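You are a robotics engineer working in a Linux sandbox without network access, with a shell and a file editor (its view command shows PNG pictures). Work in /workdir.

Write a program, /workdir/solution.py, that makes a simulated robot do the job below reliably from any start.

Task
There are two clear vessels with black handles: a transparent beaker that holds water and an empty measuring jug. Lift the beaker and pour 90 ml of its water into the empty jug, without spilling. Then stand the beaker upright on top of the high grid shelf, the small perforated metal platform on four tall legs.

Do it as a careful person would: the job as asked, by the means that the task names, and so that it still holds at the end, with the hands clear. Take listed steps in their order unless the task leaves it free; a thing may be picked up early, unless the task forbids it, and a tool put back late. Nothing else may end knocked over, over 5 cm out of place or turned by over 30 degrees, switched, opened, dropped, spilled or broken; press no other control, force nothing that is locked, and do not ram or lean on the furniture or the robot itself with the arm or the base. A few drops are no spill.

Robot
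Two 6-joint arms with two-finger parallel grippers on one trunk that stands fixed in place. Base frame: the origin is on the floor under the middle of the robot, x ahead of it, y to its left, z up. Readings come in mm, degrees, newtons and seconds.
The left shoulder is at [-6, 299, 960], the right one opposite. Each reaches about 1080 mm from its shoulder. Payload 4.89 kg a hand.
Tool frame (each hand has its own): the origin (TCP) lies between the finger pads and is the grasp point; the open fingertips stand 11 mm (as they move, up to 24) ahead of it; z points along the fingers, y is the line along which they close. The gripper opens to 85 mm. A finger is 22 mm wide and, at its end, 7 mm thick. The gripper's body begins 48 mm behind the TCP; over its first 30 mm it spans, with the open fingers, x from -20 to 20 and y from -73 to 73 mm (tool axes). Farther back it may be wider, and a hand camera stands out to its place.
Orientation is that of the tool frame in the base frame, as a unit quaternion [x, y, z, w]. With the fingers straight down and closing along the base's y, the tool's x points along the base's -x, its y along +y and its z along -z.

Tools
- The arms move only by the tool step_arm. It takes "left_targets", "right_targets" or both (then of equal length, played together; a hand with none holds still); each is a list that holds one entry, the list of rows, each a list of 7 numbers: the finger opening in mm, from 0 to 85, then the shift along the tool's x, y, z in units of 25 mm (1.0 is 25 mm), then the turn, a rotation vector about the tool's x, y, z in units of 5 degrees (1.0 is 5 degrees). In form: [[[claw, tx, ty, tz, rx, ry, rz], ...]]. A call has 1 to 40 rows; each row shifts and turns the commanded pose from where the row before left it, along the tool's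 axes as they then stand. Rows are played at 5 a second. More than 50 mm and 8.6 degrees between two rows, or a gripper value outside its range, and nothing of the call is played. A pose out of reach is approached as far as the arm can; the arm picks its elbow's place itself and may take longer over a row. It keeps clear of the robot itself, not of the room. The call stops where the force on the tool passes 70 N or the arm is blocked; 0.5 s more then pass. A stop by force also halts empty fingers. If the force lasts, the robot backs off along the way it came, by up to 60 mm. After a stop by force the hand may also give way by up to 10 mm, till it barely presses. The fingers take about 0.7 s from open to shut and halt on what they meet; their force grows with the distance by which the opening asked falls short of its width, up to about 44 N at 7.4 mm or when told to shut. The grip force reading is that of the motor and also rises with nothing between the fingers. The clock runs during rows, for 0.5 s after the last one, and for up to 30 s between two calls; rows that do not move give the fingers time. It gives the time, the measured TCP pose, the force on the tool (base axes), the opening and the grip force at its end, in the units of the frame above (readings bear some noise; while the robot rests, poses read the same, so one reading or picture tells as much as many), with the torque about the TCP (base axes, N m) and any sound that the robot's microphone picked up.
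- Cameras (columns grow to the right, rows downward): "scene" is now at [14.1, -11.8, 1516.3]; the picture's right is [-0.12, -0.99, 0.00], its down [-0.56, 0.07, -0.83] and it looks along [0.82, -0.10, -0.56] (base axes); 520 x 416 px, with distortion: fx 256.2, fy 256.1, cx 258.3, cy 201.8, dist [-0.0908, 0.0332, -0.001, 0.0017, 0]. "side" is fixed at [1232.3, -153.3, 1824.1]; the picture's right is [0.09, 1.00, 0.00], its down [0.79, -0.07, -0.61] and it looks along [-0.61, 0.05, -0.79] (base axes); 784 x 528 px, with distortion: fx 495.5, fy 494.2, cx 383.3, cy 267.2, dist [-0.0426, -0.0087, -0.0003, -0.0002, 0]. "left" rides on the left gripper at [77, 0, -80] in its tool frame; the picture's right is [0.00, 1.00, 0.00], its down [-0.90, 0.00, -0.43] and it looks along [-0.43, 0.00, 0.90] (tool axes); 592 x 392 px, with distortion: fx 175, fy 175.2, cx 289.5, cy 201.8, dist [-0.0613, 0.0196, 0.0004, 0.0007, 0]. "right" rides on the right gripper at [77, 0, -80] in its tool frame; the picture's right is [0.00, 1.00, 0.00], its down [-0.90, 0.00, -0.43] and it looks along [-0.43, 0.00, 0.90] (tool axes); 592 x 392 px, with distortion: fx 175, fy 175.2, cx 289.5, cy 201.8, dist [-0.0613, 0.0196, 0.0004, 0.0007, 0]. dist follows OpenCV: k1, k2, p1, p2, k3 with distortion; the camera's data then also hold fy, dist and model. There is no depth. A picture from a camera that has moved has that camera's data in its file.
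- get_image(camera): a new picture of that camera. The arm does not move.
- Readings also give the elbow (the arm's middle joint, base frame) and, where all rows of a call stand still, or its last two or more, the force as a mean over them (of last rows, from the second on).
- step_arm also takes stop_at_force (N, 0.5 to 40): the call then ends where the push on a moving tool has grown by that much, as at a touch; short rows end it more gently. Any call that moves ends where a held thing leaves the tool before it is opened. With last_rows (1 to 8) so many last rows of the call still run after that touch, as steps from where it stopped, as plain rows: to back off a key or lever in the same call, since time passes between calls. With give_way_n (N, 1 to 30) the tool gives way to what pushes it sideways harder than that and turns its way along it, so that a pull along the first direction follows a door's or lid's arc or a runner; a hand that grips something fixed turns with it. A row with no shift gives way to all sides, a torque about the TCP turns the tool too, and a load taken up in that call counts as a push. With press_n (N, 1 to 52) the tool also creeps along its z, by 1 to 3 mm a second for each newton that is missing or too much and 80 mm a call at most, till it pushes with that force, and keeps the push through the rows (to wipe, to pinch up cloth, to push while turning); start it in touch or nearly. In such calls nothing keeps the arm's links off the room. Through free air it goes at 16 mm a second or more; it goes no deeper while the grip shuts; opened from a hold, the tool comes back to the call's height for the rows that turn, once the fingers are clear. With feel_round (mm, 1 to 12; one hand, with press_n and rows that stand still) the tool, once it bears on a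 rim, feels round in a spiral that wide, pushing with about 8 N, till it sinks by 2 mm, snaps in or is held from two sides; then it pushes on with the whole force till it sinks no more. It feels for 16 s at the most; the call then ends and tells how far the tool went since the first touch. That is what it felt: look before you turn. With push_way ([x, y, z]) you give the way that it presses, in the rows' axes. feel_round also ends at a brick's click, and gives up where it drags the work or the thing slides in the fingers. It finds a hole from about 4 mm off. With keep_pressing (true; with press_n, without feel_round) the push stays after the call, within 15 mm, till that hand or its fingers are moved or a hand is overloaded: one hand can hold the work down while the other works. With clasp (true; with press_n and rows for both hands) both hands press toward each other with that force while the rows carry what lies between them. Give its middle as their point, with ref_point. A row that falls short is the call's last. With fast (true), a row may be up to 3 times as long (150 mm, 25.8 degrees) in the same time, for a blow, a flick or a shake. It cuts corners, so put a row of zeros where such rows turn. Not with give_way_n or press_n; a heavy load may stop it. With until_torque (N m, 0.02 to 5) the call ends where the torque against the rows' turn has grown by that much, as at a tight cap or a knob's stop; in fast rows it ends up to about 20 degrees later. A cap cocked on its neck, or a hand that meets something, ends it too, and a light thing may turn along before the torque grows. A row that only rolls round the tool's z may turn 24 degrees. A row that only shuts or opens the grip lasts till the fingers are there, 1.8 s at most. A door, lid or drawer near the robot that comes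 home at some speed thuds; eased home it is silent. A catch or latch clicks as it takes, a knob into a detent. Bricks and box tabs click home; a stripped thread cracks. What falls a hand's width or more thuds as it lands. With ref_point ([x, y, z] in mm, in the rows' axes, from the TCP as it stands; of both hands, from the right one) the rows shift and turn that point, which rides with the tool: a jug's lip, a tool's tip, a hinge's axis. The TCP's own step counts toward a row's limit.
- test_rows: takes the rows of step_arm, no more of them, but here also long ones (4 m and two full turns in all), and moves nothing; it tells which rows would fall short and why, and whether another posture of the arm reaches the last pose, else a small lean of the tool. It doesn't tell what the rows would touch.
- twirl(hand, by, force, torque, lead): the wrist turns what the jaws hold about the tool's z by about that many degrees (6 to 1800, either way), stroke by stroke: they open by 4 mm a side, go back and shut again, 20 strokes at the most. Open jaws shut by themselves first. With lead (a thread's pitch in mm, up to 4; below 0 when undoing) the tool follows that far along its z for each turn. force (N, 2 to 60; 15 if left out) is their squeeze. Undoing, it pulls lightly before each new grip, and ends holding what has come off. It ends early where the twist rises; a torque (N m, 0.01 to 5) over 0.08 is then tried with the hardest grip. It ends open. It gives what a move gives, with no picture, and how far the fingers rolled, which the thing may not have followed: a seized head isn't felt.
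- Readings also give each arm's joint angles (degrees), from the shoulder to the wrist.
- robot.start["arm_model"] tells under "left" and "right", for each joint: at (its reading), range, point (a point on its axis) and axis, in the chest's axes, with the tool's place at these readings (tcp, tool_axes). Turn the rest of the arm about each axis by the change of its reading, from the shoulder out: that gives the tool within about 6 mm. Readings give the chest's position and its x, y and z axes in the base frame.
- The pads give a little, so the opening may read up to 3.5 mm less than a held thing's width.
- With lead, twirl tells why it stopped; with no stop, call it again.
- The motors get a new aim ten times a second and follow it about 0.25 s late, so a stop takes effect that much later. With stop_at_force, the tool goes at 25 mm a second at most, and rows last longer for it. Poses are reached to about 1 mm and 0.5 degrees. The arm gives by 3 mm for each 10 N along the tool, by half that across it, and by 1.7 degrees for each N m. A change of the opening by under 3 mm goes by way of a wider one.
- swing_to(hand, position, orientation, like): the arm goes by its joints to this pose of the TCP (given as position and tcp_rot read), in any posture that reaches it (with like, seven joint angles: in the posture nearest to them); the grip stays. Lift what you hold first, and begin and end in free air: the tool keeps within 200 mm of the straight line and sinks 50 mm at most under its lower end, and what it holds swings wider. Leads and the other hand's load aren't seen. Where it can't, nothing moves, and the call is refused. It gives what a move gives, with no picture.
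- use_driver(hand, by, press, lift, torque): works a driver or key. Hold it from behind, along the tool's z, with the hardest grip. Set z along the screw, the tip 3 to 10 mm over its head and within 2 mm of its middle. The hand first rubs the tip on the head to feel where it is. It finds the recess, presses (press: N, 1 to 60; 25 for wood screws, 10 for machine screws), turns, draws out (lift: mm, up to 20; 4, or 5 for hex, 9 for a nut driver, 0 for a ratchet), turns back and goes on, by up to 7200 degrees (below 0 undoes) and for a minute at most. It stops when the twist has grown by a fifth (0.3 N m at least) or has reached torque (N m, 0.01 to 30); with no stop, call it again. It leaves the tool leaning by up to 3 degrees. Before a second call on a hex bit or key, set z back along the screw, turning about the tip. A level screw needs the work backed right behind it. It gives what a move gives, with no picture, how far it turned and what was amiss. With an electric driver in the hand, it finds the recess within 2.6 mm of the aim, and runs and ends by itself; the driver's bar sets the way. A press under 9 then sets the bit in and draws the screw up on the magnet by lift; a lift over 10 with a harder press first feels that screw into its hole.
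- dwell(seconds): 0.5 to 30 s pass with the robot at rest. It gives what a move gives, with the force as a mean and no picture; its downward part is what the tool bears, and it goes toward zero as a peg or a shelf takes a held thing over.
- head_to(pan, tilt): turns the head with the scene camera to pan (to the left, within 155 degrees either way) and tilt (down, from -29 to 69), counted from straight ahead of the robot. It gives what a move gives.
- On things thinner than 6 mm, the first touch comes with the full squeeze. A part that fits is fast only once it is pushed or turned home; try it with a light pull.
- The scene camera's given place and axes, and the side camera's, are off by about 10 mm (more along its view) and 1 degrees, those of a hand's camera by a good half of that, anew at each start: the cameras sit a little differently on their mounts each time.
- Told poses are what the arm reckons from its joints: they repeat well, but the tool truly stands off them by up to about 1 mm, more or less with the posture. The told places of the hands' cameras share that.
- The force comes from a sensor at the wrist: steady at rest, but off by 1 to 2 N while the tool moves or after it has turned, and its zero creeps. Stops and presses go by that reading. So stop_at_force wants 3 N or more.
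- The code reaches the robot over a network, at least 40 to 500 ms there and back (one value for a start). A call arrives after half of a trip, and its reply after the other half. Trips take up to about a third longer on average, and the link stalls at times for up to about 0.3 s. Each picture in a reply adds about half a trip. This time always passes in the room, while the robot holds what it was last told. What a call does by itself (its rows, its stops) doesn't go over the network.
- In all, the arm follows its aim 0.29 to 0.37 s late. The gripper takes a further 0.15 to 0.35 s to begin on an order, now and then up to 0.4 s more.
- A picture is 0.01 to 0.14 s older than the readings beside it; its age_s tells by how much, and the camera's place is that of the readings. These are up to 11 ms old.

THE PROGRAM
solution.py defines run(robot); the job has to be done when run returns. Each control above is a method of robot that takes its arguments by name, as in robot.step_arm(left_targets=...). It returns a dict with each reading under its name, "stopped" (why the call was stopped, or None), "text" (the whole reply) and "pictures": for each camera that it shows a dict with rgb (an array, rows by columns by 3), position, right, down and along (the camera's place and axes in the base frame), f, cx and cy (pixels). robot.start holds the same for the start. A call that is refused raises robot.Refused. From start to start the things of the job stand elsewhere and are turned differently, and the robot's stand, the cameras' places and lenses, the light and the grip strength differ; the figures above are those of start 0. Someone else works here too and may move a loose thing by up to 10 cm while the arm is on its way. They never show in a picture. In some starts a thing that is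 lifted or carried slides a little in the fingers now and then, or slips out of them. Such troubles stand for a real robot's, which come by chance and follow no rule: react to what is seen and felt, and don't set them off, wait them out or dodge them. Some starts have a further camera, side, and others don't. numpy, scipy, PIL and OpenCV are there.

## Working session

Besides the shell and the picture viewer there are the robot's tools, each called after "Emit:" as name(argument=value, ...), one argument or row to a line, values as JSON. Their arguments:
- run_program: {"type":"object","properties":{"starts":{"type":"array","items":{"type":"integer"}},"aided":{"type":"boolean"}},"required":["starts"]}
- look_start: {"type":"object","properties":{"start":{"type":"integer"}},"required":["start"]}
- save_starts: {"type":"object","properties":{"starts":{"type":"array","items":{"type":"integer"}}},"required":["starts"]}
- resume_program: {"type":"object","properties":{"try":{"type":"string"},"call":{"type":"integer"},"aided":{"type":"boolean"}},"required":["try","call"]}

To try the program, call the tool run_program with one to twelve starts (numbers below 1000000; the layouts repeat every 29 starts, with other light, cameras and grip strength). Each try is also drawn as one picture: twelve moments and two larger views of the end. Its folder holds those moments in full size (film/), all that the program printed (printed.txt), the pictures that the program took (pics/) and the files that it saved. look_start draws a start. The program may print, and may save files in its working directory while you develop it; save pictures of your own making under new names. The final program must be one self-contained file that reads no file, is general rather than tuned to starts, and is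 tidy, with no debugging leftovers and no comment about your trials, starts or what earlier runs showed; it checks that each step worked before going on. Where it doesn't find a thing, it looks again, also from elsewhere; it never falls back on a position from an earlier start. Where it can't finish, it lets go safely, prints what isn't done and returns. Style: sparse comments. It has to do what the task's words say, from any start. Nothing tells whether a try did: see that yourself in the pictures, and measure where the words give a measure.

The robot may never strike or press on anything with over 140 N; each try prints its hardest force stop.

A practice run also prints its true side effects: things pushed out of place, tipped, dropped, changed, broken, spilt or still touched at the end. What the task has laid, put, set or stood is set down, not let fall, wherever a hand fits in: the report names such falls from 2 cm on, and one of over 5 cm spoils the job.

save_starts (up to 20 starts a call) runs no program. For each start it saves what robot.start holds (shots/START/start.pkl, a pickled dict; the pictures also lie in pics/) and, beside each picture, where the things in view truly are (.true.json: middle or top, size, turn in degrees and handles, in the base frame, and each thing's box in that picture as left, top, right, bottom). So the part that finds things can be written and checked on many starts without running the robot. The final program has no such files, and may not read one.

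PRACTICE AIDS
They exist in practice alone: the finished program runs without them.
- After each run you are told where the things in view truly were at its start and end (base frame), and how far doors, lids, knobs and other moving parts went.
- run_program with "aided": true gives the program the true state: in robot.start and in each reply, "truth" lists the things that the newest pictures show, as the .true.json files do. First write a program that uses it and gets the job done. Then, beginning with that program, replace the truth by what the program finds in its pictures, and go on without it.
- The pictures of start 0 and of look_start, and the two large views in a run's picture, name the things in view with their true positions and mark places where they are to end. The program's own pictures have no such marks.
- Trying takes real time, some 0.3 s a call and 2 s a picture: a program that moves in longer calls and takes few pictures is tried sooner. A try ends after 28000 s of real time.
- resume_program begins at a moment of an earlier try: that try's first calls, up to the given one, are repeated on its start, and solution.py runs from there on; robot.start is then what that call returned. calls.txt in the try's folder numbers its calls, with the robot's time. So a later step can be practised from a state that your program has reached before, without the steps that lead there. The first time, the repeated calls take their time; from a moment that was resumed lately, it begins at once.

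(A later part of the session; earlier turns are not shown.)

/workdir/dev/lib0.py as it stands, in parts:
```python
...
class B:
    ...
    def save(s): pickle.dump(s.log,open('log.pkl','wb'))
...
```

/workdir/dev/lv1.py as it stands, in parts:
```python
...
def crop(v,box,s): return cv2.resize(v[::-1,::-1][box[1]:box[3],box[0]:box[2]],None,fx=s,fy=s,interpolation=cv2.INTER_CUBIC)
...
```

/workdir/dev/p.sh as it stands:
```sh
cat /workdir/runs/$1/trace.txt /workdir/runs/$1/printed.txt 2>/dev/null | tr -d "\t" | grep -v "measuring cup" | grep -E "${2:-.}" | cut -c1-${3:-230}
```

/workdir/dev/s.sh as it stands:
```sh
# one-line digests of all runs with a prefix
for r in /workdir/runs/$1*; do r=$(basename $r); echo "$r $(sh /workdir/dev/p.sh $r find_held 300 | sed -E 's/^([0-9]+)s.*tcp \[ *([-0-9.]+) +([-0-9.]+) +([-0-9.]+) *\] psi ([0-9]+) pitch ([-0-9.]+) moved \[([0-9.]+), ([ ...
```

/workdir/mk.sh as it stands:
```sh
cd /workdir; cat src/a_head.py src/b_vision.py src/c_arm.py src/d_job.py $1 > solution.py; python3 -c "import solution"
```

Emit:
run_program(
  starts=[900013,910114,920215,930316,940417,950518],
)

```text
start 900013: the program ran to its end; ended at 273 s after 123 calls; force stops 0; side effects: none; picture: runs/042_start900013/film.png
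truly, at the start (base frame, mm): transparent beaker middle [943.0, -131.0, 946.0], turned -113.0 degrees; cloudy measuring jug middle [712.0, 279.0, 915.0], turned -5.0 degrees; high grid shelf top [631.0, -352.0, 1041.0], turned 0.0 degrees
truly, at the end (base frame, mm): transparent beaker middle [638.0, -340.0, 1096.0], turned -121.0 degrees; cloudy measuring jug middle [712.0, 279.0, 915.0], turned -5.0 degrees; high grid shelf top [631.0, -352.0, 1041.0], turned 0.0 degrees
truly, parts that move: wax paper box lid turns from 0 (shut) to 130 (open) degrees: 18.6 at the start, 18.6 to 18.6 on the way, 18.6 at the end; upright clamp handle slides from 0 (shut) to -43 (open) mm: 0 at the start, 0 to 0 on the way, 0 at the end; upright clamp screw turns from 0 (shut) to 3700 (open) degrees: 7.3 at the start, 7.3 to 7.3 on the way, 7.3 at the end; upright clamp pad slides from -58 (shut) to 42 (open) mm: 0.1 at the start, 0.1 to 0.1 on the way, 0.1 at the end
90.47799580585608 True True

start 910114: the program ran to its end; ended at 267 s after 124 calls; force stops 0; side effects: none; picture: runs/042_start910114/film.png
truly, at the start (base frame, mm): transparent beaker middle [943.0, -81.0, 946.0], turned -113.0 degrees; cloudy measuring jug middle [691.0, 327.0, 915.0], turned 2.0 degrees; high grid shelf top [631.0, -302.0, 1041.0], turned 0.0 degrees
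truly, at the end (base frame, mm): transparent beaker middle [638.0, -288.0, 1096.0], turned -118.0 degrees; cloudy measuring jug middle [691.0, 327.0, 915.0], turned 2.0 degrees; high grid shelf top [631.0, -302.0, 1041.0], turned 0.0 degrees
truly, parts that move: wax paper box lid turns from 0 (shut) to 130 (open) degrees: 18.6 at the start, 18.6 to 18.6 on the way, 18.6 at the end; upright clamp handle slides from 0 (shut) to -43 (open) mm: 0 at the start, 0 to 0 on the way, 0 at the end; upright clamp screw turns from 0 (shut) to 3700 (open) degrees: 7.3 at the start, 7.3 to 7.3 on the way, 7.3 at the end; upright clamp pad slides from -58 (shut) to 42 (open) mm: 0.1 at the start, 0.1 to 0.1 on the way, 0.1 at the end
88.18753826030547 True True

start 920215: the program ran to its end; ended at 338 s after 128 calls; force stops 0; side effects: none; picture: runs/042_start920215/film.png
truly, at the start (base frame, mm): transparent beaker middle [943.0, -81.0, 946.0], turned -113.0 degrees; cloudy measuring jug middle [666.0, 284.0, 915.0], turned -90.0 degrees; high grid shelf top [631.0, -302.0, 1041.0], turned 0.0 degrees
truly, at the end (base frame, mm): transparent beaker middle [630.0, -290.0, 1096.0], turned -124.0 degrees; cloudy measuring jug middle [666.0, 284.0, 915.0], turned -90.0 degrees; high grid shelf top [631.0, -302.0, 1041.0], turned 0.0 degrees
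truly, parts that move: wax paper box lid turns from 0 (shut) to 130 (open) degrees: 18.6 at the start, 18.6 to 18.6 on the way, 18.6 at the end; upright clamp handle slides from 0 (shut) to -43 (open) mm: 0 at the start, 0 to 0 on the way, 0 at the end; upright clamp screw turns from 0 (shut) to 3700 (open) degrees: 7.3 at the start, 7.3 to 7.3 on the way, 7.3 at the end; upright clamp pad slides from -58 (shut) to 42 (open) mm: 0.1 at the start, 0.1 to 0.1 on the way, 0.1 at the end
90.47799580585608 True True

start 930316: the program ran to its end; ended at 270 s after 123 calls; force stops 0; side effects: none; picture: runs/042_start930316/film.png
truly, at the start (base frame, mm): transparent beaker middle [943.0, -131.0, 946.0], turned -113.0 degrees; cloudy measuring jug middle [770.0, 225.0, 915.0], turned -169.0 degrees; high grid shelf top [631.0, -352.0, 1041.0], turned 0.0 degrees
truly, at the end (base frame, mm): transparent beaker middle [636.0, -342.0, 1096.0], turned -121.0 degrees; cloudy measuring jug middle [770.0, 225.0, 915.0], turned -169.0 degrees; high grid shelf top [631.0, -352.0, 1041.0], turned 0.0 degrees
truly, parts that move: wax paper box lid turns from 0 (shut) to 130 (open) degrees: 18.6 at the start, 18.6 to 18.6 on the way, 18.6 at the end; upright clamp handle slides from 0 (shut) to -43 (open) mm: 0 at the start, 0 to 0 on the way, 0 at the end; upright clamp screw turns from 0 (shut) to 3700 (open) degrees: 7.3 at the start, 7.3 to 7.3 on the way, 7.3 at the end; upright clamp pad slides from -58 (shut) to 42 (open) mm: 0.1 at the start, 0.1 to 0.1 on the way, 0.1 at the end
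89.33207495397298 True True

start 940417: the program ran to its end; ended at 278 s after 125 calls; force stops 0; side effects: none; picture: runs/042_start940417/film.png
truly, at the start (base frame, mm): transparent beaker middle [943.0, -181.0, 946.0], turned -113.0 degrees; cloudy measuring jug middle [703.0, 187.0, 915.0], turned -124.0 degrees; high grid shelf top [631.0, -402.0, 1041.0], turned 0.0 degrees
truly, at the end (base frame, mm): transparent beaker middle [635.0, -392.0, 1096.0], turned -123.0 degrees; cloudy measuring jug middle [703.0, 187.0, 915.0], turned -124.0 degrees; high grid shelf top [631.0, -402.0, 1041.0], turned 0.0 degrees
truly, parts that move: wax paper box lid turns from 0 (shut) to 130 (open) degrees: 18.6 at the start, 18.6 to 18.6 on the way, 18.6 at the end; upright clamp handle slides from 0 (shut) to -43 (open) mm: 0 at the start, 0 to 0 on the way, 0 at the end; upright clamp screw turns from 0 (shut) to 3700 (open) degrees: 7.3 at the start, 7.3 to 7.3 on the way, 7.3 at the end; upright clamp pad slides from -58 (shut) to 42 (open) mm: 0.1 at the start, 0.1 to 0.1 on the way, 0.1 at the end
90.47799580585608 True True

start 950518: the program ran to its end; ended at 302 s after 130 calls; force stops 0; side effects: none; picture: runs/042_start950518/film.png
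truly, at the start (base frame, mm): transparent beaker middle [943.0, -131.0, 946.0], turned -113.0 degrees; cloudy measuring jug middle [728.0, 258.0, 915.0], turned 10.0 degrees; high grid shelf top [631.0, -352.0, 1041.0], turned 0.0 degrees
truly, at the end (base frame, mm): transparent beaker middle [635.0, -343.0, 1096.0], turned -123.0 degrees; cloudy measuring jug middle [728.0, 258.0, 915.0], turned 10.0 degrees; high grid shelf top [631.0, -352.0, 1041.0], turned 0.0 degrees
truly, parts that move: wax paper box lid turns from 0 (shut) to 130 (open) degrees: 18.6 at the start, 18.6 to 18.6 on the way, 18.6 at the end; upright clamp handle slides from 0 (shut) to -43 (open) mm: 0 at the start, 0 to 0 on the way, 0 at the end; upright clamp screw turns from 0 (shut) to 3700 (open) degrees: 7.3 at the start, 7.3 to 7.3 on the way, 7.3 at the end; upright clamp pad slides from -58 (shut) to 42 (open) mm: 0.1 at the start, 0.1 to 0.1 on the way, 0.1 at the end
93.92407167547607 True True
```

```bash
cd /workdir && for p in 040 041 042; do sh dev/s.sh $p; done | sed -E 's/ ml: [^,]*,/ /; s/ shelf.*red/ red/'
```

```text
040_start7001 [#1 x-1 z83 psi62 p37]  0.66 43.5ml,0.68 76.8ml,0.69 90.5ml, red 0.19
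040_start7102 [#1 x-1 z83 psi63 p37]  0.81 44.6ml,0.84 75.7ml,0.82 91.6ml, red 0.21
040_start7203 [#1 x-1 z83 psi63 p37] [#16 x-2 z85 psi63 p32]  0.83 41.4ml,0.88 76.8ml,0.88 92.8ml, red 0.23
040_start7304 [#1 x-1 z83 psi63 p37] [#5 x-2 z84 psi62 p32] [#13 x-3 z86 psi63 p29] [#14 x-4 z86 psi63 p26] [#16 x-5 z87 psi63 p21]  0.78 51.2ml,0.80 74.6ml,0.76 92.8ml, red 0.24
040_start7405 [#1 x-1 z83 psi63 p37] [#4 x-2 z84 psi64 p33] [#7 x-3 z85 psi64 p30] [#11 x-5 z86 psi64 p28]  0.32 462.6ml,0.64 45.7ml,0.65 45.7ml,0.71 72.3ml,0.65 88.2ml, red 0.22
040_start7506 [#1 x-1 z82 psi63 p37] [#4 x-4 z84 psi62 p28] [#5 x-4 z85 psi62 p24] [#6 x-4 z86 psi61 p22]  0.72 49.0ml,0.74 74.6ml,0.75 91.6ml, red 0.22
041_start81007 [#1 x-2 z84 psi63 p34] [#4 x-5 z87 psi62 p22] [#8 x-5 z88 psi62 p18] [#9 x-6 z89 psi63 p16] [#15 x-12 z91 psi65 p16] [#17 x-12 z90 psi64 p11]  0.74 42.4ml,0.78 71.2ml,0.72 88.2ml, red 0.21
041_start82108 [#1 x-0 z83 psi63 p37]  0.70 39.2ml,0.74 73.4ml,0.72 89.3ml, red 0.23
041_start83209 [#1 x-1 z83 psi63 p37]  0.65 45.7ml,0.66 74.6ml,0.64 88.2ml, red 0.24
041_start84310 [#1 x-3 z89 psi68 p28] [#4 x-4 z89 psi64 p16] [#5 x-4 z88 psi64 p13] [#15 x-9 z89 psi64 p5]  0.68 45.7ml,0.71 72.3ml,0.68 89.3ml, red 0.25
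041_start85411 [#1 x-1 z83 psi64 p37]  0.73 42.4ml,0.78 72.3ml,0.77 89.3ml, red 0.21
46s #16 look_closely[, left, [1124.6 -233.2  967.5], -41.53] -> [None, []]
46s #16 look_closely[, left, [1124.6 -233.2  967.5], -71.53] -> [None, []]
46s #16 look_closely[, left, [1124.6 -233.2  967.5], -11.53] -> [None, []]
041_start86512 [#1 x-1 z83 psi64 p36] [#3 x-3 z83 psi63 p32] [#4 x-2 z84 psi63 p30] [#5 x-4 z86 psi62 p22] [#13 x-5 z88 psi62 p18] [#14 x-6 z88 psi63 p11]  0.68 43.5ml,0.74 73.4ml,0.71 90.5ml, red 0.21
042_start900013 [#1 x-0 z83 psi63 p37] [#3 x-1 z83 psi63 p34] [#10 x-4 z86 psi64 p32] [#14 x-5 z87 psi64 p30]  0.72 39.2ml,0.74 79.1ml,0.71 89.3ml, red 0.21
042_start910114 [#1 x-1 z82 psi63 p37]  0.61 45.7ml,0.68 70.1ml,0.63 89.3ml, red 0.19
042_start920215 [#1 x-1 z83 psi63 p37] [#2 x-4 z86 psi65 p19] [#4 x-4 z87 psi64 p15] [#6 x-6 z88 psi64 p12] [#10 x-11 z90 psi65 p11] [#13 x-10 z88 psi64 p4] [#14 x-11 z87 psi64 p1] [#15 x-10 z86 psi64 p-3]  0.71 42.4ml,0.77 75.7ml,0.73 90.5ml, red 0.24
042_start930316 [#1 x-1 z83 psi64 p37]  0.58 45.7ml,0.56 75.7ml,0.52 89.3ml, red 0.23
042_start940417 [#1 x-2 z87 psi65 p30] [#14 x-3 z89 psi64 p23] [#15 x-3 z90 psi63 p19]  0.69 44.6ml,0.72 77.9ml,0.71 91.6ml, red 0.27
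042_start950518 [#1 x-2 z85 psi66 p25] [#4 x-3 z86 psi65 p21] [#11 x-8 z90 psi65 p19] [#16 x-8 z90 psi64 p16]  0.60 50.1ml,0.61 72.3ml,0.62 72.3ml,0.64 93.9ml, red 0.23
```

```bash
cd /workdir && sh mk.sh && wc -l solution.py && awk 'length>120{print FNR": "length}' solution.py; grep -n -E 'open\(|pickle|truth|import |print\(|#' solution.py | cut -c1-150; tail -32 solution.py; cp solution.py dev/solution_final.py; md5sum solution.py
```

```text
1240 solution.py
6:from functools import cached_property, lru_cache, reduce
7:from itertools import islice, product
9:import cv2
10:import numpy as np
11:from scipy import ndimage
12:from scipy.spatial.transform import Rotation
19:# Both vessels, in their own frame: origin under the middle of the base, x toward the spout.
28:# The strokes of the two red scales: bearings, heights.
36:SHELF_PITCH, BENCH_PITCH = 3.0, 30.0  # the flattest that the hand may be there, for its camera to stay clear
38:CLUTTER = 210.0  # how high other things on the bench may stand
39:# Place, heading, pitch and roll of the left camera; the right one mirrors it.
53:# ---------------------------------------------------------------- geometry
197:# ---------------------------------------------------------------- pictures
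336:# ---------------------------------------------------------------- fitting shapes to pictures
337:# An outline is a list of strokes (map, is it an edge, points, outward normals, weights) in the thing's own frame.
433:# ---------------------------------------------------------------- finding things
542:# ---------------------------------------------------------------- arms
669:# ---------------------------------------------------------------- the job
677:        self.grasp = self.hold = None  # the tool's pose in the held beaker's frame: as it was taken, and now
678:        self.at_first = self.at_most = None  # the beaker's water before pouring: as seen, and an upper bound
682:    # Moving
769:    # Looking
843:    # Taking the beaker
972:    # Pouring
1082:    # Setting down
1183:    # The whole
1204:                print(trouble)
1210:    # Giving up
1231:            print("Stopped:", trouble)
1234:    print(f"The jug holds about {job.poured:.0f} ml.")
1236:        print(f"Not done: pouring {WANTED_ML:.0f} ml into the jug.")
1238:        print("Not done: standing the beaker on the shelf.")
1240:        print("Not done: letting go of the beaker, for want of a safe place.")

    # Giving up

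    def put_away(self):
        self.right_beaker()
        self.rest_watcher()
        self.set_down(self.shelf_spot(), SHELF_PITCH)

    def put_away_by_touch(self):
        """Lets go only if the beaker bears on the shelf at a height at which it can't be leaning much."""
        spot = self.shelf_spot()
        self.travel(HOLDER, self.tool_for(shifted(spot, 60 * UP)))
        if self.lower(spot) and self.held()[0][2] < spot[0][2] + 18:
            self.let_go()


def run(robot):
    job = Job(robot)
    for step in (job.work, job.put_away, job.put_away_by_touch, job.put_back):
        try:
            step()
        except Exception as trouble:
            print("Stopped:", trouble)
        if job.hold is None:
            break
    print(f"The jug holds about {job.poured:.0f} ml.")
    if abs(job.poured - WANTED_ML) > 8:
        print(f"Not done: pouring {WANTED_ML:.0f} ml into the jug.")
    if not job.on_shelf:
        print("Not done: standing the beaker on the shelf.")
    if job.hold is not None:
        print("Not done: letting go of the beaker, for want of a safe place.")
7900413671647d72c59d8f812d9f9fd6  solution.py
```

Emit:
run_program(
  starts=[1450,2263,3076,4499,5863,6674],
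)

```text
start 1450: the program ran to its end; ended at 286 s after 123 calls; force stops 0; side effects: none; picture: runs/043_start1450/film.png
truly, at the start (base frame, mm): transparent beaker middle [943.0, -181.0, 946.0], turned -113.0 degrees; cloudy measuring jug middle [716.0, 191.0, 915.0], turned 79.0 degrees; high grid shelf top [631.0, -402.0, 1041.0], turned 0.0 degrees
truly, at the end (base frame, mm): transparent beaker middle [637.0, -391.0, 1096.0], turned -122.0 degrees; cloudy measuring jug middle [716.0, 191.0, 915.0], turned 79.0 degrees; high grid shelf top [631.0, -402.0, 1041.0], turned 0.0 degrees
truly, parts that move: wax paper box lid turns from 0 (shut) to 130 (open) degrees: 18.6 at the start, 18.6 to 18.6 on the way, 18.6 at the end; upright clamp handle slides from 0 (shut) to -43 (open) mm: 0 at the start, 0 to 0 on the way, 0 at the end; upright clamp screw turns from 0 (shut) to 3700 (open) degrees: 7.3 at the start, 7.3 to 7.3 on the way, 7.3 at the end; upright clamp pad slides from -58 (shut) to 42 (open) mm: 0.1 at the start, 0.1 to 0.1 on the way, 0.1 at the end
The jug holds about 89 ml.

start 2263: the program ran to its end; ended at 290 s after 124 calls; force stops 0; side effects: none; picture: runs/043_start2263/film.png
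truly, at the start (base frame, mm): transparent beaker middle [943.0, -81.0, 946.0], turned -113.0 degrees; cloudy measuring jug middle [659.0, 289.0, 915.0], turned 111.0 degrees; high grid shelf top [631.0, -302.0, 1041.0], turned 0.0 degrees
truly, at the end (base frame, mm): transparent beaker middle [636.0, -291.0, 1096.0], turned -119.0 degrees; cloudy measuring jug middle [659.0, 289.0, 915.0], turned 111.0 degrees; high grid shelf top [631.0, -302.0, 1041.0], turned 0.0 degrees
truly, parts that move: wax paper box lid turns from 0 (shut) to 130 (open) degrees: 18.6 at the start, 18.6 to 18.6 on the way, 18.6 at the end; upright clamp handle slides from 0 (shut) to -43 (open) mm: 0 at the start, 0 to 0 on the way, 0 at the end; upright clamp screw turns from 0 (shut) to 3700 (open) degrees: 7.3 at the start, 7.3 to 7.3 on the way, 7.3 at the end; upright clamp pad slides from -58 (shut) to 42 (open) mm: 0.1 at the start, 0.1 to 0.1 on the way, 0.1 at the end
The jug holds about 92 ml.

start 3076: the program ran to its end; ended at 304 s after 124 calls; force stops 0; side effects: none; picture: runs/043_start3076/film.png
truly, at the start (base frame, mm): transparent beaker middle [943.0, -81.0, 946.0], turned -113.0 degrees; cloudy measuring jug middle [631.0, 281.0, 915.0], turned 67.0 degrees; high grid shelf top [631.0, -302.0, 1041.0], turned 0.0 degrees
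truly, at the end (base frame, mm): transparent beaker middle [636.0, -292.0, 1096.0], turned -119.0 degrees; cloudy measuring jug middle [631.0, 281.0, 915.0], turned 67.0 degrees; high grid shelf top [631.0, -302.0, 1041.0], turned 0.0 degrees
truly, parts that move: wax paper box lid turns from 0 (shut) to 130 (open) degrees: 18.6 at the start, 18.6 to 18.6 on the way, 18.6 at the end; upright clamp handle slides from 0 (shut) to -43 (open) mm: 0 at the start, 0 to 0 on the way, 0 at the end; upright clamp screw turns from 0 (shut) to 3700 (open) degrees: 7.3 at the start, 7.3 to 7.3 on the way, 7.3 at the end; upright clamp pad slides from -58 (shut) to 42 (open) mm: 0.1 at the start, 0.1 to 0.1 on the way, 0.1 at the end
The jug holds about 92 ml.

start 4499: the program ran to its end; ended at 297 s after 126 calls; force stops 0; side effects: none; picture: runs/043_start4499/film.png
truly, at the start (base frame, mm): transparent beaker middle [943.0, -81.0, 946.0], turned -113.0 degrees; cloudy measuring jug middle [727.0, 285.0, 915.0], turned -156.0 degrees; high grid shelf top [631.0, -302.0, 1041.0], turned 0.0 degrees; measuring cup middle [691.0, 83.0, 877.0], turned 103.0 degrees
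truly, at the end (base frame, mm): transparent beaker middle [637.0, -289.0, 1096.0], turned -118.0 degrees; cloudy measuring jug middle [727.0, 285.0, 915.0], turned -156.0 degrees; high grid shelf top [631.0, -302.0, 1041.0], turned 0.0 degrees
truly, parts that move: wax paper box lid turns from 0 (shut) to 130 (open) degrees: 18.6 at the start, 18.6 to 18.6 on the way, 18.6 at the end; upright clamp handle slides from 0 (shut) to -43 (open) mm: 0 at the start, 0 to 0 on the way, 0 at the end; upright clamp screw turns from 0 (shut) to 3700 (open) degrees: 7.3 at the start, 7.3 to 7.3 on the way, 7.3 at the end; upright clamp pad slides from -58 (shut) to 42 (open) mm: 0.1 at the start, 0.1 to 0.1 on the way, 0.1 at the end
The jug holds about 87 ml.

start 5863: the program ran to its end; ended at 317 s after 125 calls; force stops 0; side effects: none; picture: runs/043_start5863/film.png
truly, at the start (base frame, mm): transparent beaker middle [943.0, -181.0, 946.0], turned -113.0 degrees; cloudy measuring jug middle [703.0, 187.0, 915.0], turned -124.0 degrees; high grid shelf top [631.0, -402.0, 1041.0], turned 0.0 degrees
truly, at the end (base frame, mm): transparent beaker middle [635.0, -389.0, 1096.0], turned -117.0 degrees; cloudy measuring jug middle [703.0, 187.0, 915.0], turned -124.0 degrees; high grid shelf top [631.0, -402.0, 1041.0], turned 0.0 degrees
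truly, parts that move: wax paper box lid turns from 0 (shut) to 130 (open) degrees: 18.6 at the start, 18.6 to 18.6 on the way, 18.6 at the end; upright clamp handle slides from 0 (shut) to -43 (open) mm: 0 at the start, 0 to 0 on the way, 0 at the end; upright clamp screw turns from 0 (shut) to 3700 (open) degrees: 7.3 at the start, 7.3 to 7.3 on the way, 7.3 at the end; upright clamp pad slides from -58 (shut) to 42 (open) mm: 0.1 at the start, 0.1 to 0.1 on the way, 0.1 at the end
The jug holds about 92 ml.

start 6674: the program ran to its end; ended at 276 s after 123 calls; force stops 0; side effects: none; picture: runs/043_start6674/film.png
truly, at the start (base frame, mm): transparent beaker middle [943.0, -81.0, 946.0], turned -113.0 degrees; cloudy measuring jug middle [727.0, 285.0, 915.0], turned -156.0 degrees; high grid shelf top [631.0, -302.0, 1041.0], turned 0.0 degrees; measuring cup middle [691.0, 83.0, 877.0], turned 103.0 degrees
truly, at the end (base frame, mm): transparent beaker middle [637.0, -291.0, 1096.0], turned -118.0 degrees; cloudy measuring jug middle [727.0, 285.0, 915.0], turned -156.0 degrees; high grid shelf top [631.0, -302.0, 1041.0], turned 0.0 degrees
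truly, parts that move: wax paper box lid turns from 0 (shut) to 130 (open) degrees: 18.6 at the start, 18.6 to 18.6 on the way, 18.6 at the end; upright clamp handle slides from 0 (shut) to -43 (open) mm: 0 at the start, 0 to 0 on the way, 0 at the end; upright clamp screw turns from 0 (shut) to 3700 (open) degrees: 7.3 at the start, 7.3 to 7.3 on the way, 7.3 at the end; upright clamp pad slides from -58 (shut) to 42 (open) mm: 0.1 at the start, 0.1 to 0.1 on the way, 0.1 at the end
The jug holds about 92 ml.
```

Emit:
run_program(
  starts=[120044,231235,342421,453608,564796,675983],
)

```text
start 120044: the program ran to its end; ended at 283 s after 123 calls; force stops 0; side effects: none; picture: runs/044_start120044/film.png
truly, at the start (base frame, mm): transparent beaker middle [943.0, -131.0, 946.0], turned -113.0 degrees; cloudy measuring jug middle [791.0, 231.0, 915.0], turned -103.0 degrees; high grid shelf top [631.0, -352.0, 1041.0], turned 0.0 degrees
truly, at the end (base frame, mm): transparent beaker middle [638.0, -340.0, 1096.0], turned -120.0 degrees; cloudy measuring jug middle [791.0, 231.0, 915.0], turned -103.0 degrees; high grid shelf top [631.0, -352.0, 1041.0], turned 0.0 degrees
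truly, parts that move: wax paper box lid turns from 0 (shut) to 130 (open) degrees: 18.6 at the start, 18.6 to 18.6 on the way, 18.6 at the end; upright clamp handle slides from 0 (shut) to -43 (open) mm: 0 at the start, 0 to 0 on the way, 0 at the end; upright clamp screw turns from 0 (shut) to 3700 (open) degrees: 7.3 at the start, 7.3 to 7.3 on the way, 7.3 at the end; upright clamp pad slides from -58 (shut) to 42 (open) mm: 0.1 at the start, 0.1 to 0.1 on the way, 0.1 at the end
The jug holds about 87 ml.

start 231235: the program ran to its end; ended at 274 s after 123 calls; force stops 0; side effects: none; picture: runs/044_start231235/film.png
truly, at the start (base frame, mm): transparent beaker middle [943.0, -181.0, 946.0], turned -113.0 degrees; cloudy measuring jug middle [709.0, 169.0, 915.0], turned -156.0 degrees; high grid shelf top [631.0, -402.0, 1041.0], turned 0.0 degrees
truly, at the end (base frame, mm): transparent beaker middle [638.0, -391.0, 1096.0], turned -123.0 degrees; cloudy measuring jug middle [709.0, 169.0, 915.0], turned -156.0 degrees; high grid shelf top [631.0, -402.0, 1041.0], turned 0.0 degrees
truly, parts that move: wax paper box lid turns from 0 (shut) to 130 (open) degrees: 18.6 at the start, 18.6 to 18.6 on the way, 18.6 at the end; upright clamp handle slides from 0 (shut) to -43 (open) mm: 0 at the start, 0 to 0 on the way, 0 at the end; upright clamp screw turns from 0 (shut) to 3700 (open) degrees: 7.3 at the start, 7.3 to 7.3 on the way, 7.3 at the end; upright clamp pad slides from -58 (shut) to 42 (open) mm: 0.1 at the start, 0.1 to 0.1 on the way, 0.1 at the end
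The jug holds about 87 ml.

start 342421: the program ran to its end; ended at 293 s after 129 calls; force stops 0; side effects: none; picture: runs/044_start342421/film.png
truly, at the start (base frame, mm): transparent beaker middle [943.0, -181.0, 946.0], turned -113.0 degrees; cloudy measuring jug middle [709.0, 169.0, 915.0], turned -156.0 degrees; high grid shelf top [631.0, -402.0, 1041.0], turned 0.0 degrees
truly, at the end (base frame, mm): transparent beaker middle [638.0, -391.0, 1096.0], turned -123.0 degrees; cloudy measuring jug middle [709.0, 169.0, 915.0], turned -156.0 degrees; high grid shelf top [631.0, -402.0, 1041.0], turned 0.0 degrees
truly, parts that move: wax paper box lid turns from 0 (shut) to 130 (open) degrees: 18.6 at the start, 18.6 to 18.6 on the way, 18.6 at the end; upright clamp handle slides from 0 (shut) to -43 (open) mm: 0 at the start, 0 to 0 on the way, 0 at the end; upright clamp screw turns from 0 (shut) to 3700 (open) degrees: 7.3 at the start, 7.3 to 7.3 on the way, 7.3 at the end; upright clamp pad slides from -58 (shut) to 42 (open) mm: 0.1 at the start, 0.1 to 0.1 on the way, 0.1 at the end
The jug holds about 89 ml.

start 453608: the program ran to its end; ended at 294 s after 125 calls; force stops 0; side effects: none; picture: runs/044_start453608/film.png
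truly, at the start (base frame, mm): transparent beaker middle [943.0, -131.0, 946.0], turned -113.0 degrees; cloudy measuring jug middle [759.0, 242.0, 915.0], turned -71.0 degrees; high grid shelf top [631.0, -352.0, 1041.0], turned 0.0 degrees
truly, at the end (base frame, mm): transparent beaker middle [636.0, -340.0, 1096.0], turned -121.0 degrees; cloudy measuring jug middle [759.0, 242.0, 915.0], turned -71.0 degrees; high grid shelf top [631.0, -352.0, 1041.0], turned 0.0 degrees
truly, parts that move: wax paper box lid turns from 0 (shut) to 130 (open) degrees: 18.6 at the start, 18.6 to 18.6 on the way, 18.6 at the end; upright clamp handle slides from 0 (shut) to -43 (open) mm: 0 at the start, 0 to 0 on the way, 0 at the end; upright clamp screw turns from 0 (shut) to 3700 (open) degrees: 7.3 at the start, 7.3 to 7.3 on the way, 7.3 at the end; upright clamp pad slides from -58 (shut) to 42 (open) mm: 0.1 at the start, 0.1 to 0.1 on the way, 0.1 at the end
The jug holds about 90 ml.

start 564796: the program ran to its end; ended at 300 s after 131 calls; force stops 0; side effects: none; picture: runs/044_start564796/film.png
truly, at the start (base frame, mm): transparent beaker middle [943.0, -131.0, 946.0], turned -113.0 degrees; cloudy measuring jug middle [716.0, 234.0, 915.0], turned -75.0 degrees; high grid shelf top [631.0, -352.0, 1041.0], turned 0.0 degrees
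truly, at the end (base frame, mm): transparent beaker middle [638.0, -339.0, 1096.0], turned -120.0 degrees; cloudy measuring jug middle [716.0, 234.0, 915.0], turned -75.0 degrees; high grid shelf top [631.0, -352.0, 1041.0], turned 0.0 degrees
truly, parts that move: wax paper box lid turns from 0 (shut) to 130 (open) degrees: 18.6 at the start, 18.6 to 18.6 on the way, 18.6 at the end; upright clamp handle slides from 0 (shut) to -43 (open) mm: 0 at the start, 0 to 0 on the way, 0 at the end; upright clamp screw turns from 0 (shut) to 3700 (open) degrees: 7.3 at the start, 7.3 to 7.3 on the way, 7.3 at the end; upright clamp pad slides from -58 (shut) to 42 (open) mm: 0.1 at the start, 0.1 to 0.1 on the way, 0.1 at the end
The jug holds about 87 ml.

start 675983: the program ran to its end; ended at 272 s after 123 calls; force stops 0; side effects: none; picture: runs/044_start675983/film.png
truly, at the start (base frame, mm): transparent beaker middle [943.0, -131.0, 946.0], turned -113.0 degrees; cloudy measuring jug middle [765.0, 243.0, 915.0], turned -45.0 degrees; high grid shelf top [631.0, -352.0, 1041.0], turned 0.0 degrees
truly, at the end (base frame, mm): transparent beaker middle [637.0, -341.0, 1096.0], turned -120.0 degrees; cloudy measuring jug middle [765.0, 243.0, 915.0], turned -45.0 degrees; high grid shelf top [631.0, -352.0, 1041.0], turned 0.0 degrees
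truly, parts that move: wax paper box lid turns from 0 (shut) to 130 (open) degrees: 18.6 at the start, 18.6 to 18.6 on the way, 18.6 at the end; upright clamp handle slides from 0 (shut) to -43 (open) mm: 0 at the start, 0 to 0 on the way, 0 at the end; upright clamp screw turns from 0 (shut) to 3700 (open) degrees: 7.3 at the start, 7.3 to 7.3 on the way, 7.3 at the end; upright clamp pad slides from -58 (shut) to 42 (open) mm: 0.1 at the start, 0.1 to 0.1 on the way, 0.1 at the end
The jug holds about 88 ml.
```

```bash
cd /workdir && md5sum solution.py dev/solution_final.py && wc -l solution.py && python3 -m py_compile solution.py && echo compiled && ls -d runs/043* runs/044* && ls runs/044_start564796 && for d in runs/043* runs/044*; do echo "== $d"; cat $d/printed.txt; done
```

```text
7900413671647d72c59d8f812d9f9fd6  solution.py
7900413671647d72c59d8f812d9f9fd6  dev/solution_final.py
1240 solution.py
compiled
runs/043_start1450
runs/043_start2263
runs/043_start3076
runs/043_start4499
runs/043_start5863
runs/043_start6674
runs/044_start120044
runs/044_start231235
runs/044_start342421
runs/044_start453608
runs/044_start564796
runs/044_start675983
calls.txt
film
film.png
pics
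printed.txt
solution.py
== runs/043_start1450
The jug holds about 89 ml.
== runs/043_start2263
The jug holds about 92 ml.
== runs/043_start3076
The jug holds about 92 ml.
== runs/043_start4499
The jug holds about 87 ml.
== runs/043_start5863
The jug holds about 92 ml.
== runs/043_start6674
The jug holds about 92 ml.
== runs/044_start120044
The jug holds about 87 ml.
== runs/044_start231235
The jug holds about 87 ml.
== runs/044_start342421
The jug holds about 89 ml.
== runs/044_start453608
The jug holds about 90 ml.
== runs/044_start564796
The jug holds about 87 ml.
== runs/044_start675983
The jug holds about 88 ml.
```

View /workdir/runs/044_start564796/film.png

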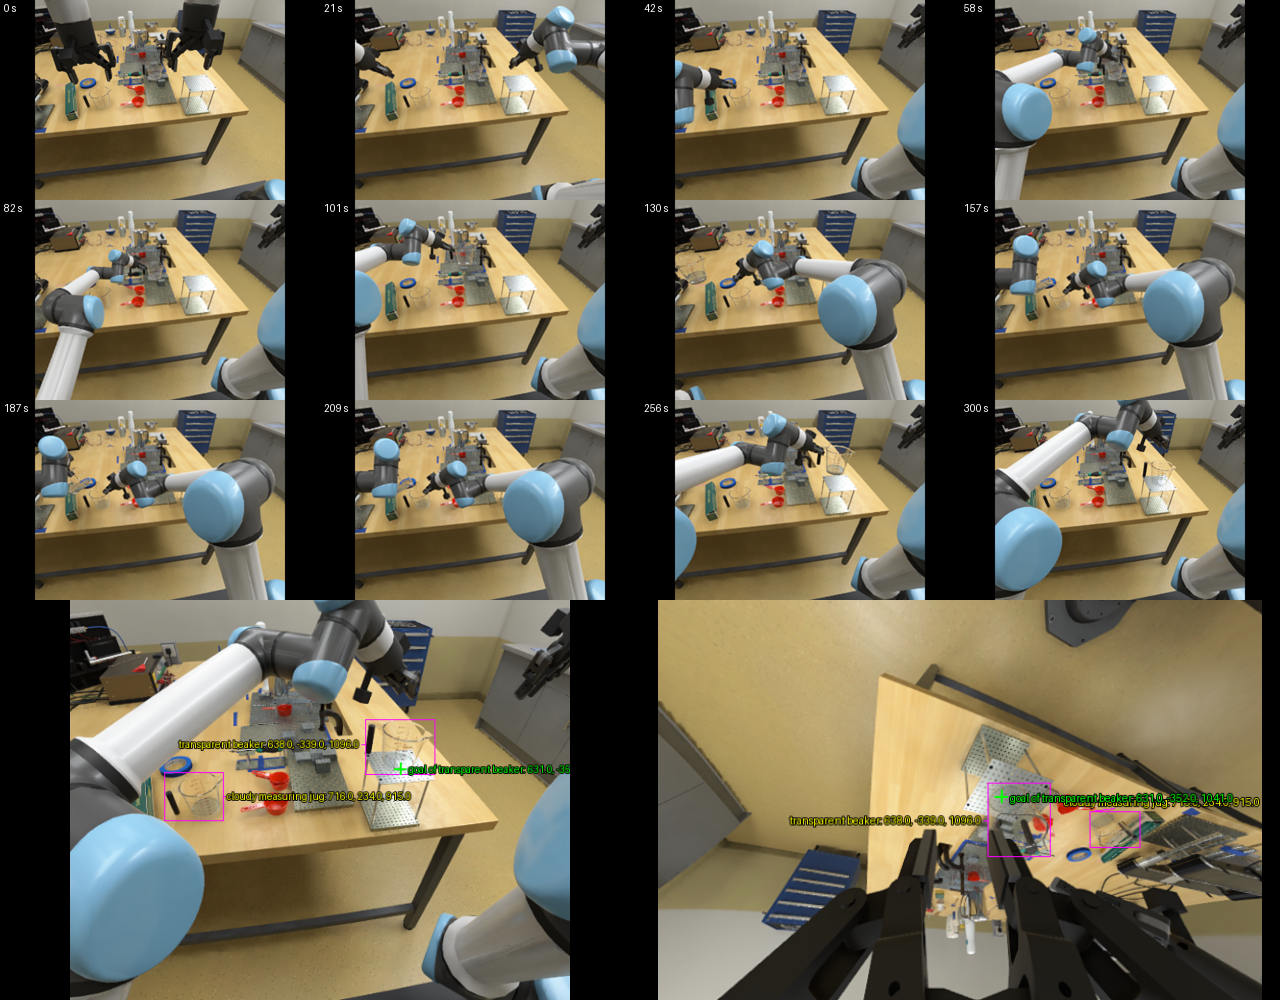

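```bash
cd /workdir && python3 - <<'E'
import glob
from PIL import Image, ImageDraw
for k,pat in enumerate(('runs/043_*','runs/044_*')):
    ds=sorted(glob.glob(pat))
    M=Image.new('RGB',(1500,800))
    for i,d in enumerate(ds):
        im=Image.open(d+'/film.png').convert('RGB').crop((70,600,570,1000))
        ImageDraw.Draw(im).text((5,385),d,fill=(255,255,255))
        M.paste(im,((i%3)*500,(i//3)*400))
    M.save(f'dev/final_ends_{k}.png')
E
for d in runs/043* runs/044*; do md5sum $d/solution.py; done
```

```text
7900413671647d72c59d8f812d9f9fd6  runs/043_start1450/solution.py
7900413671647d72c59d8f812d9f9fd6  runs/043_start2263/solution.py
7900413671647d72c59d8f812d9f9fd6  runs/043_start3076/solution.py
7900413671647d72c59d8f812d9f9fd6  runs/043_start4499/solution.py
7900413671647d72c59d8f812d9f9fd6  runs/043_start5863/solution.py
7900413671647d72c59d8f812d9f9fd6  runs/043_start6674/solution.py
7900413671647d72c59d8f812d9f9fd6  runs/044_start120044/solution.py
7900413671647d72c59d8f812d9f9fd6  runs/044_start231235/solution.py
7900413671647d72c59d8f812d9f9fd6  runs/044_start342421/solution.py
7900413671647d72c59d8f812d9f9fd6  runs/044_start453608/solution.py
7900413671647d72c59d8f812d9f9fd6  runs/044_start564796/solution.py
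7900413671647d72c59d8f812d9f9fd6  runs/044_start675983/solution.py
```

View /workdir/dev/final_ends_0.png

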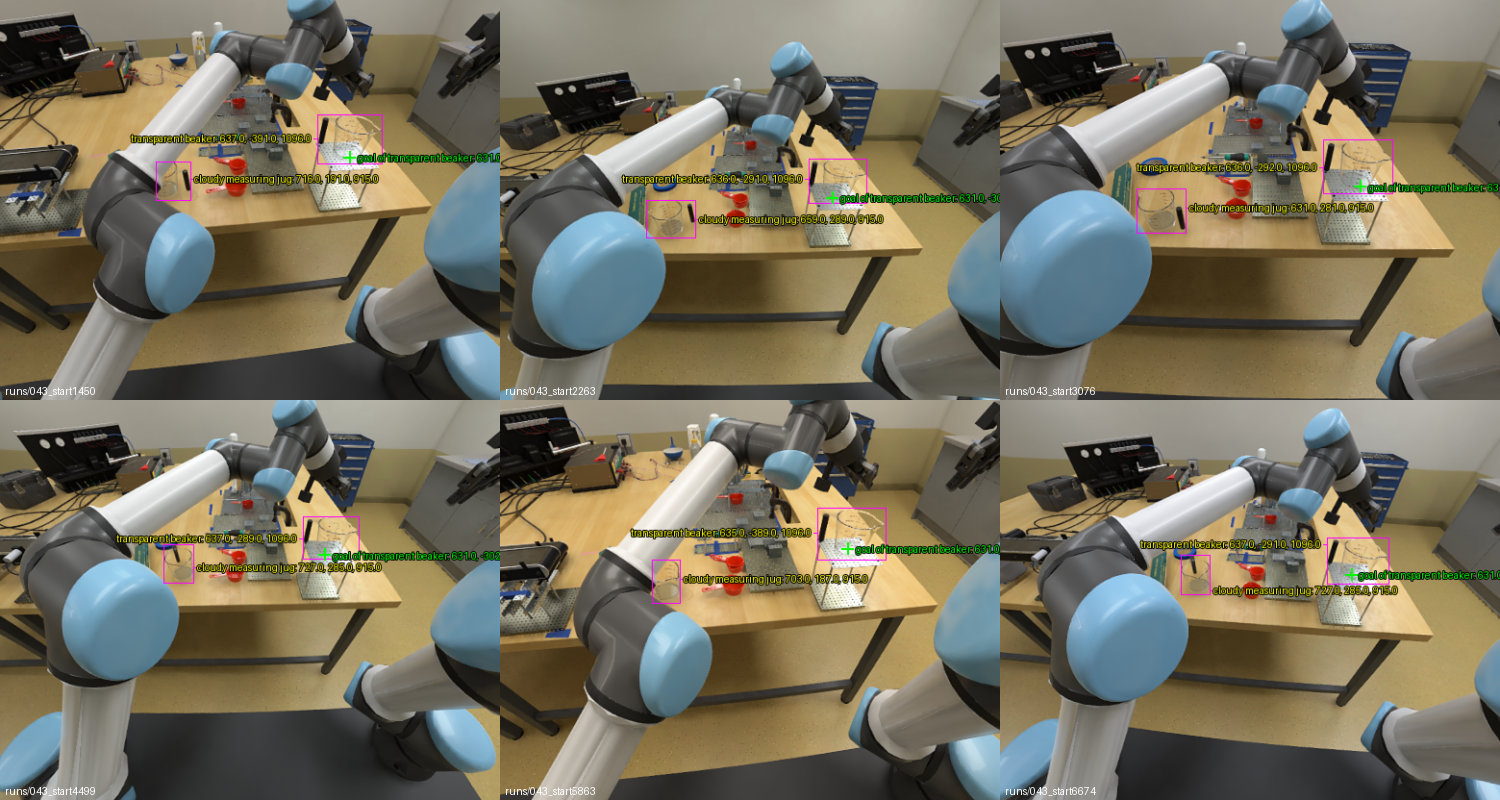

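View /workdir/dev/final_ends_1.png

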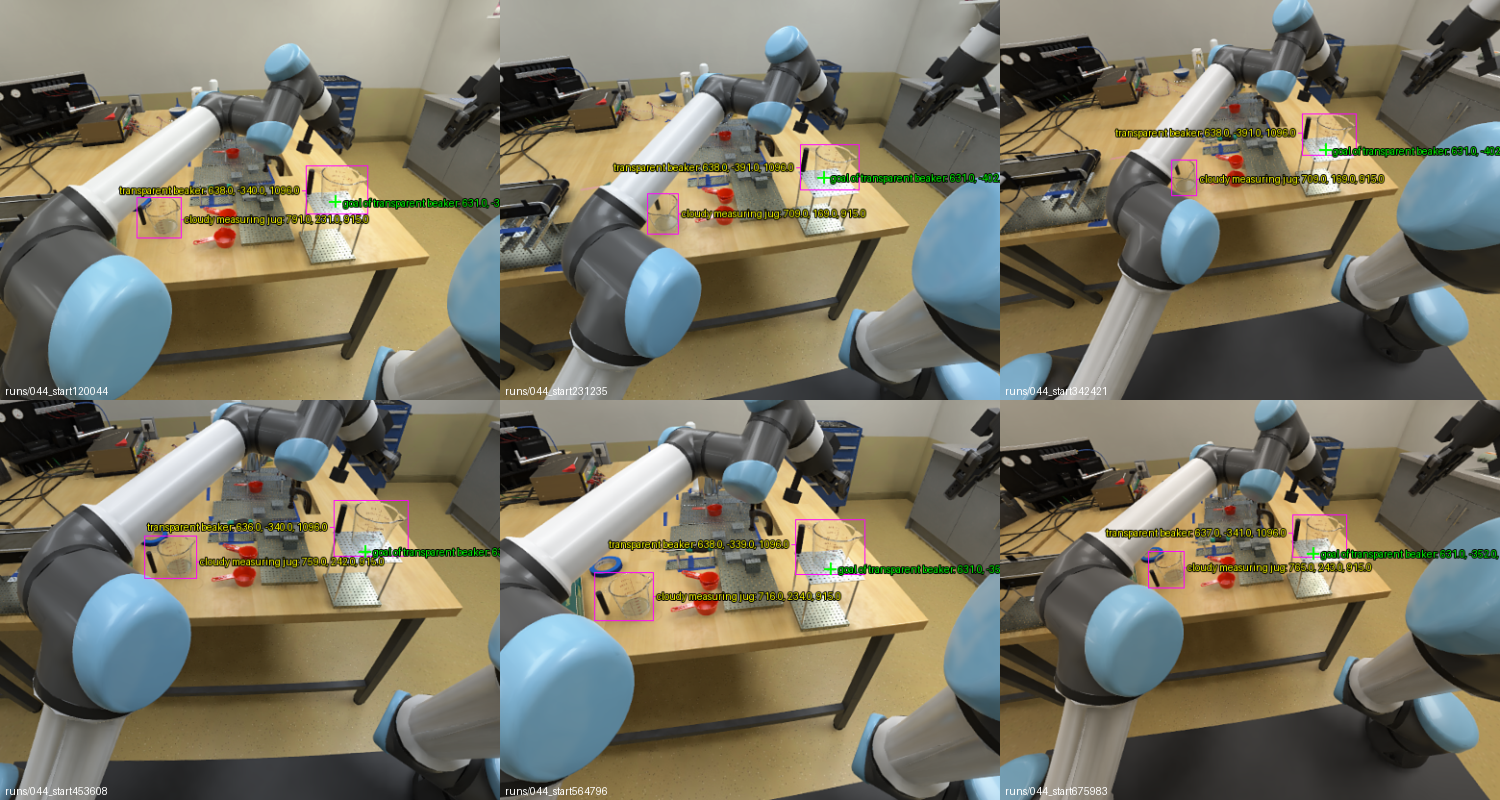

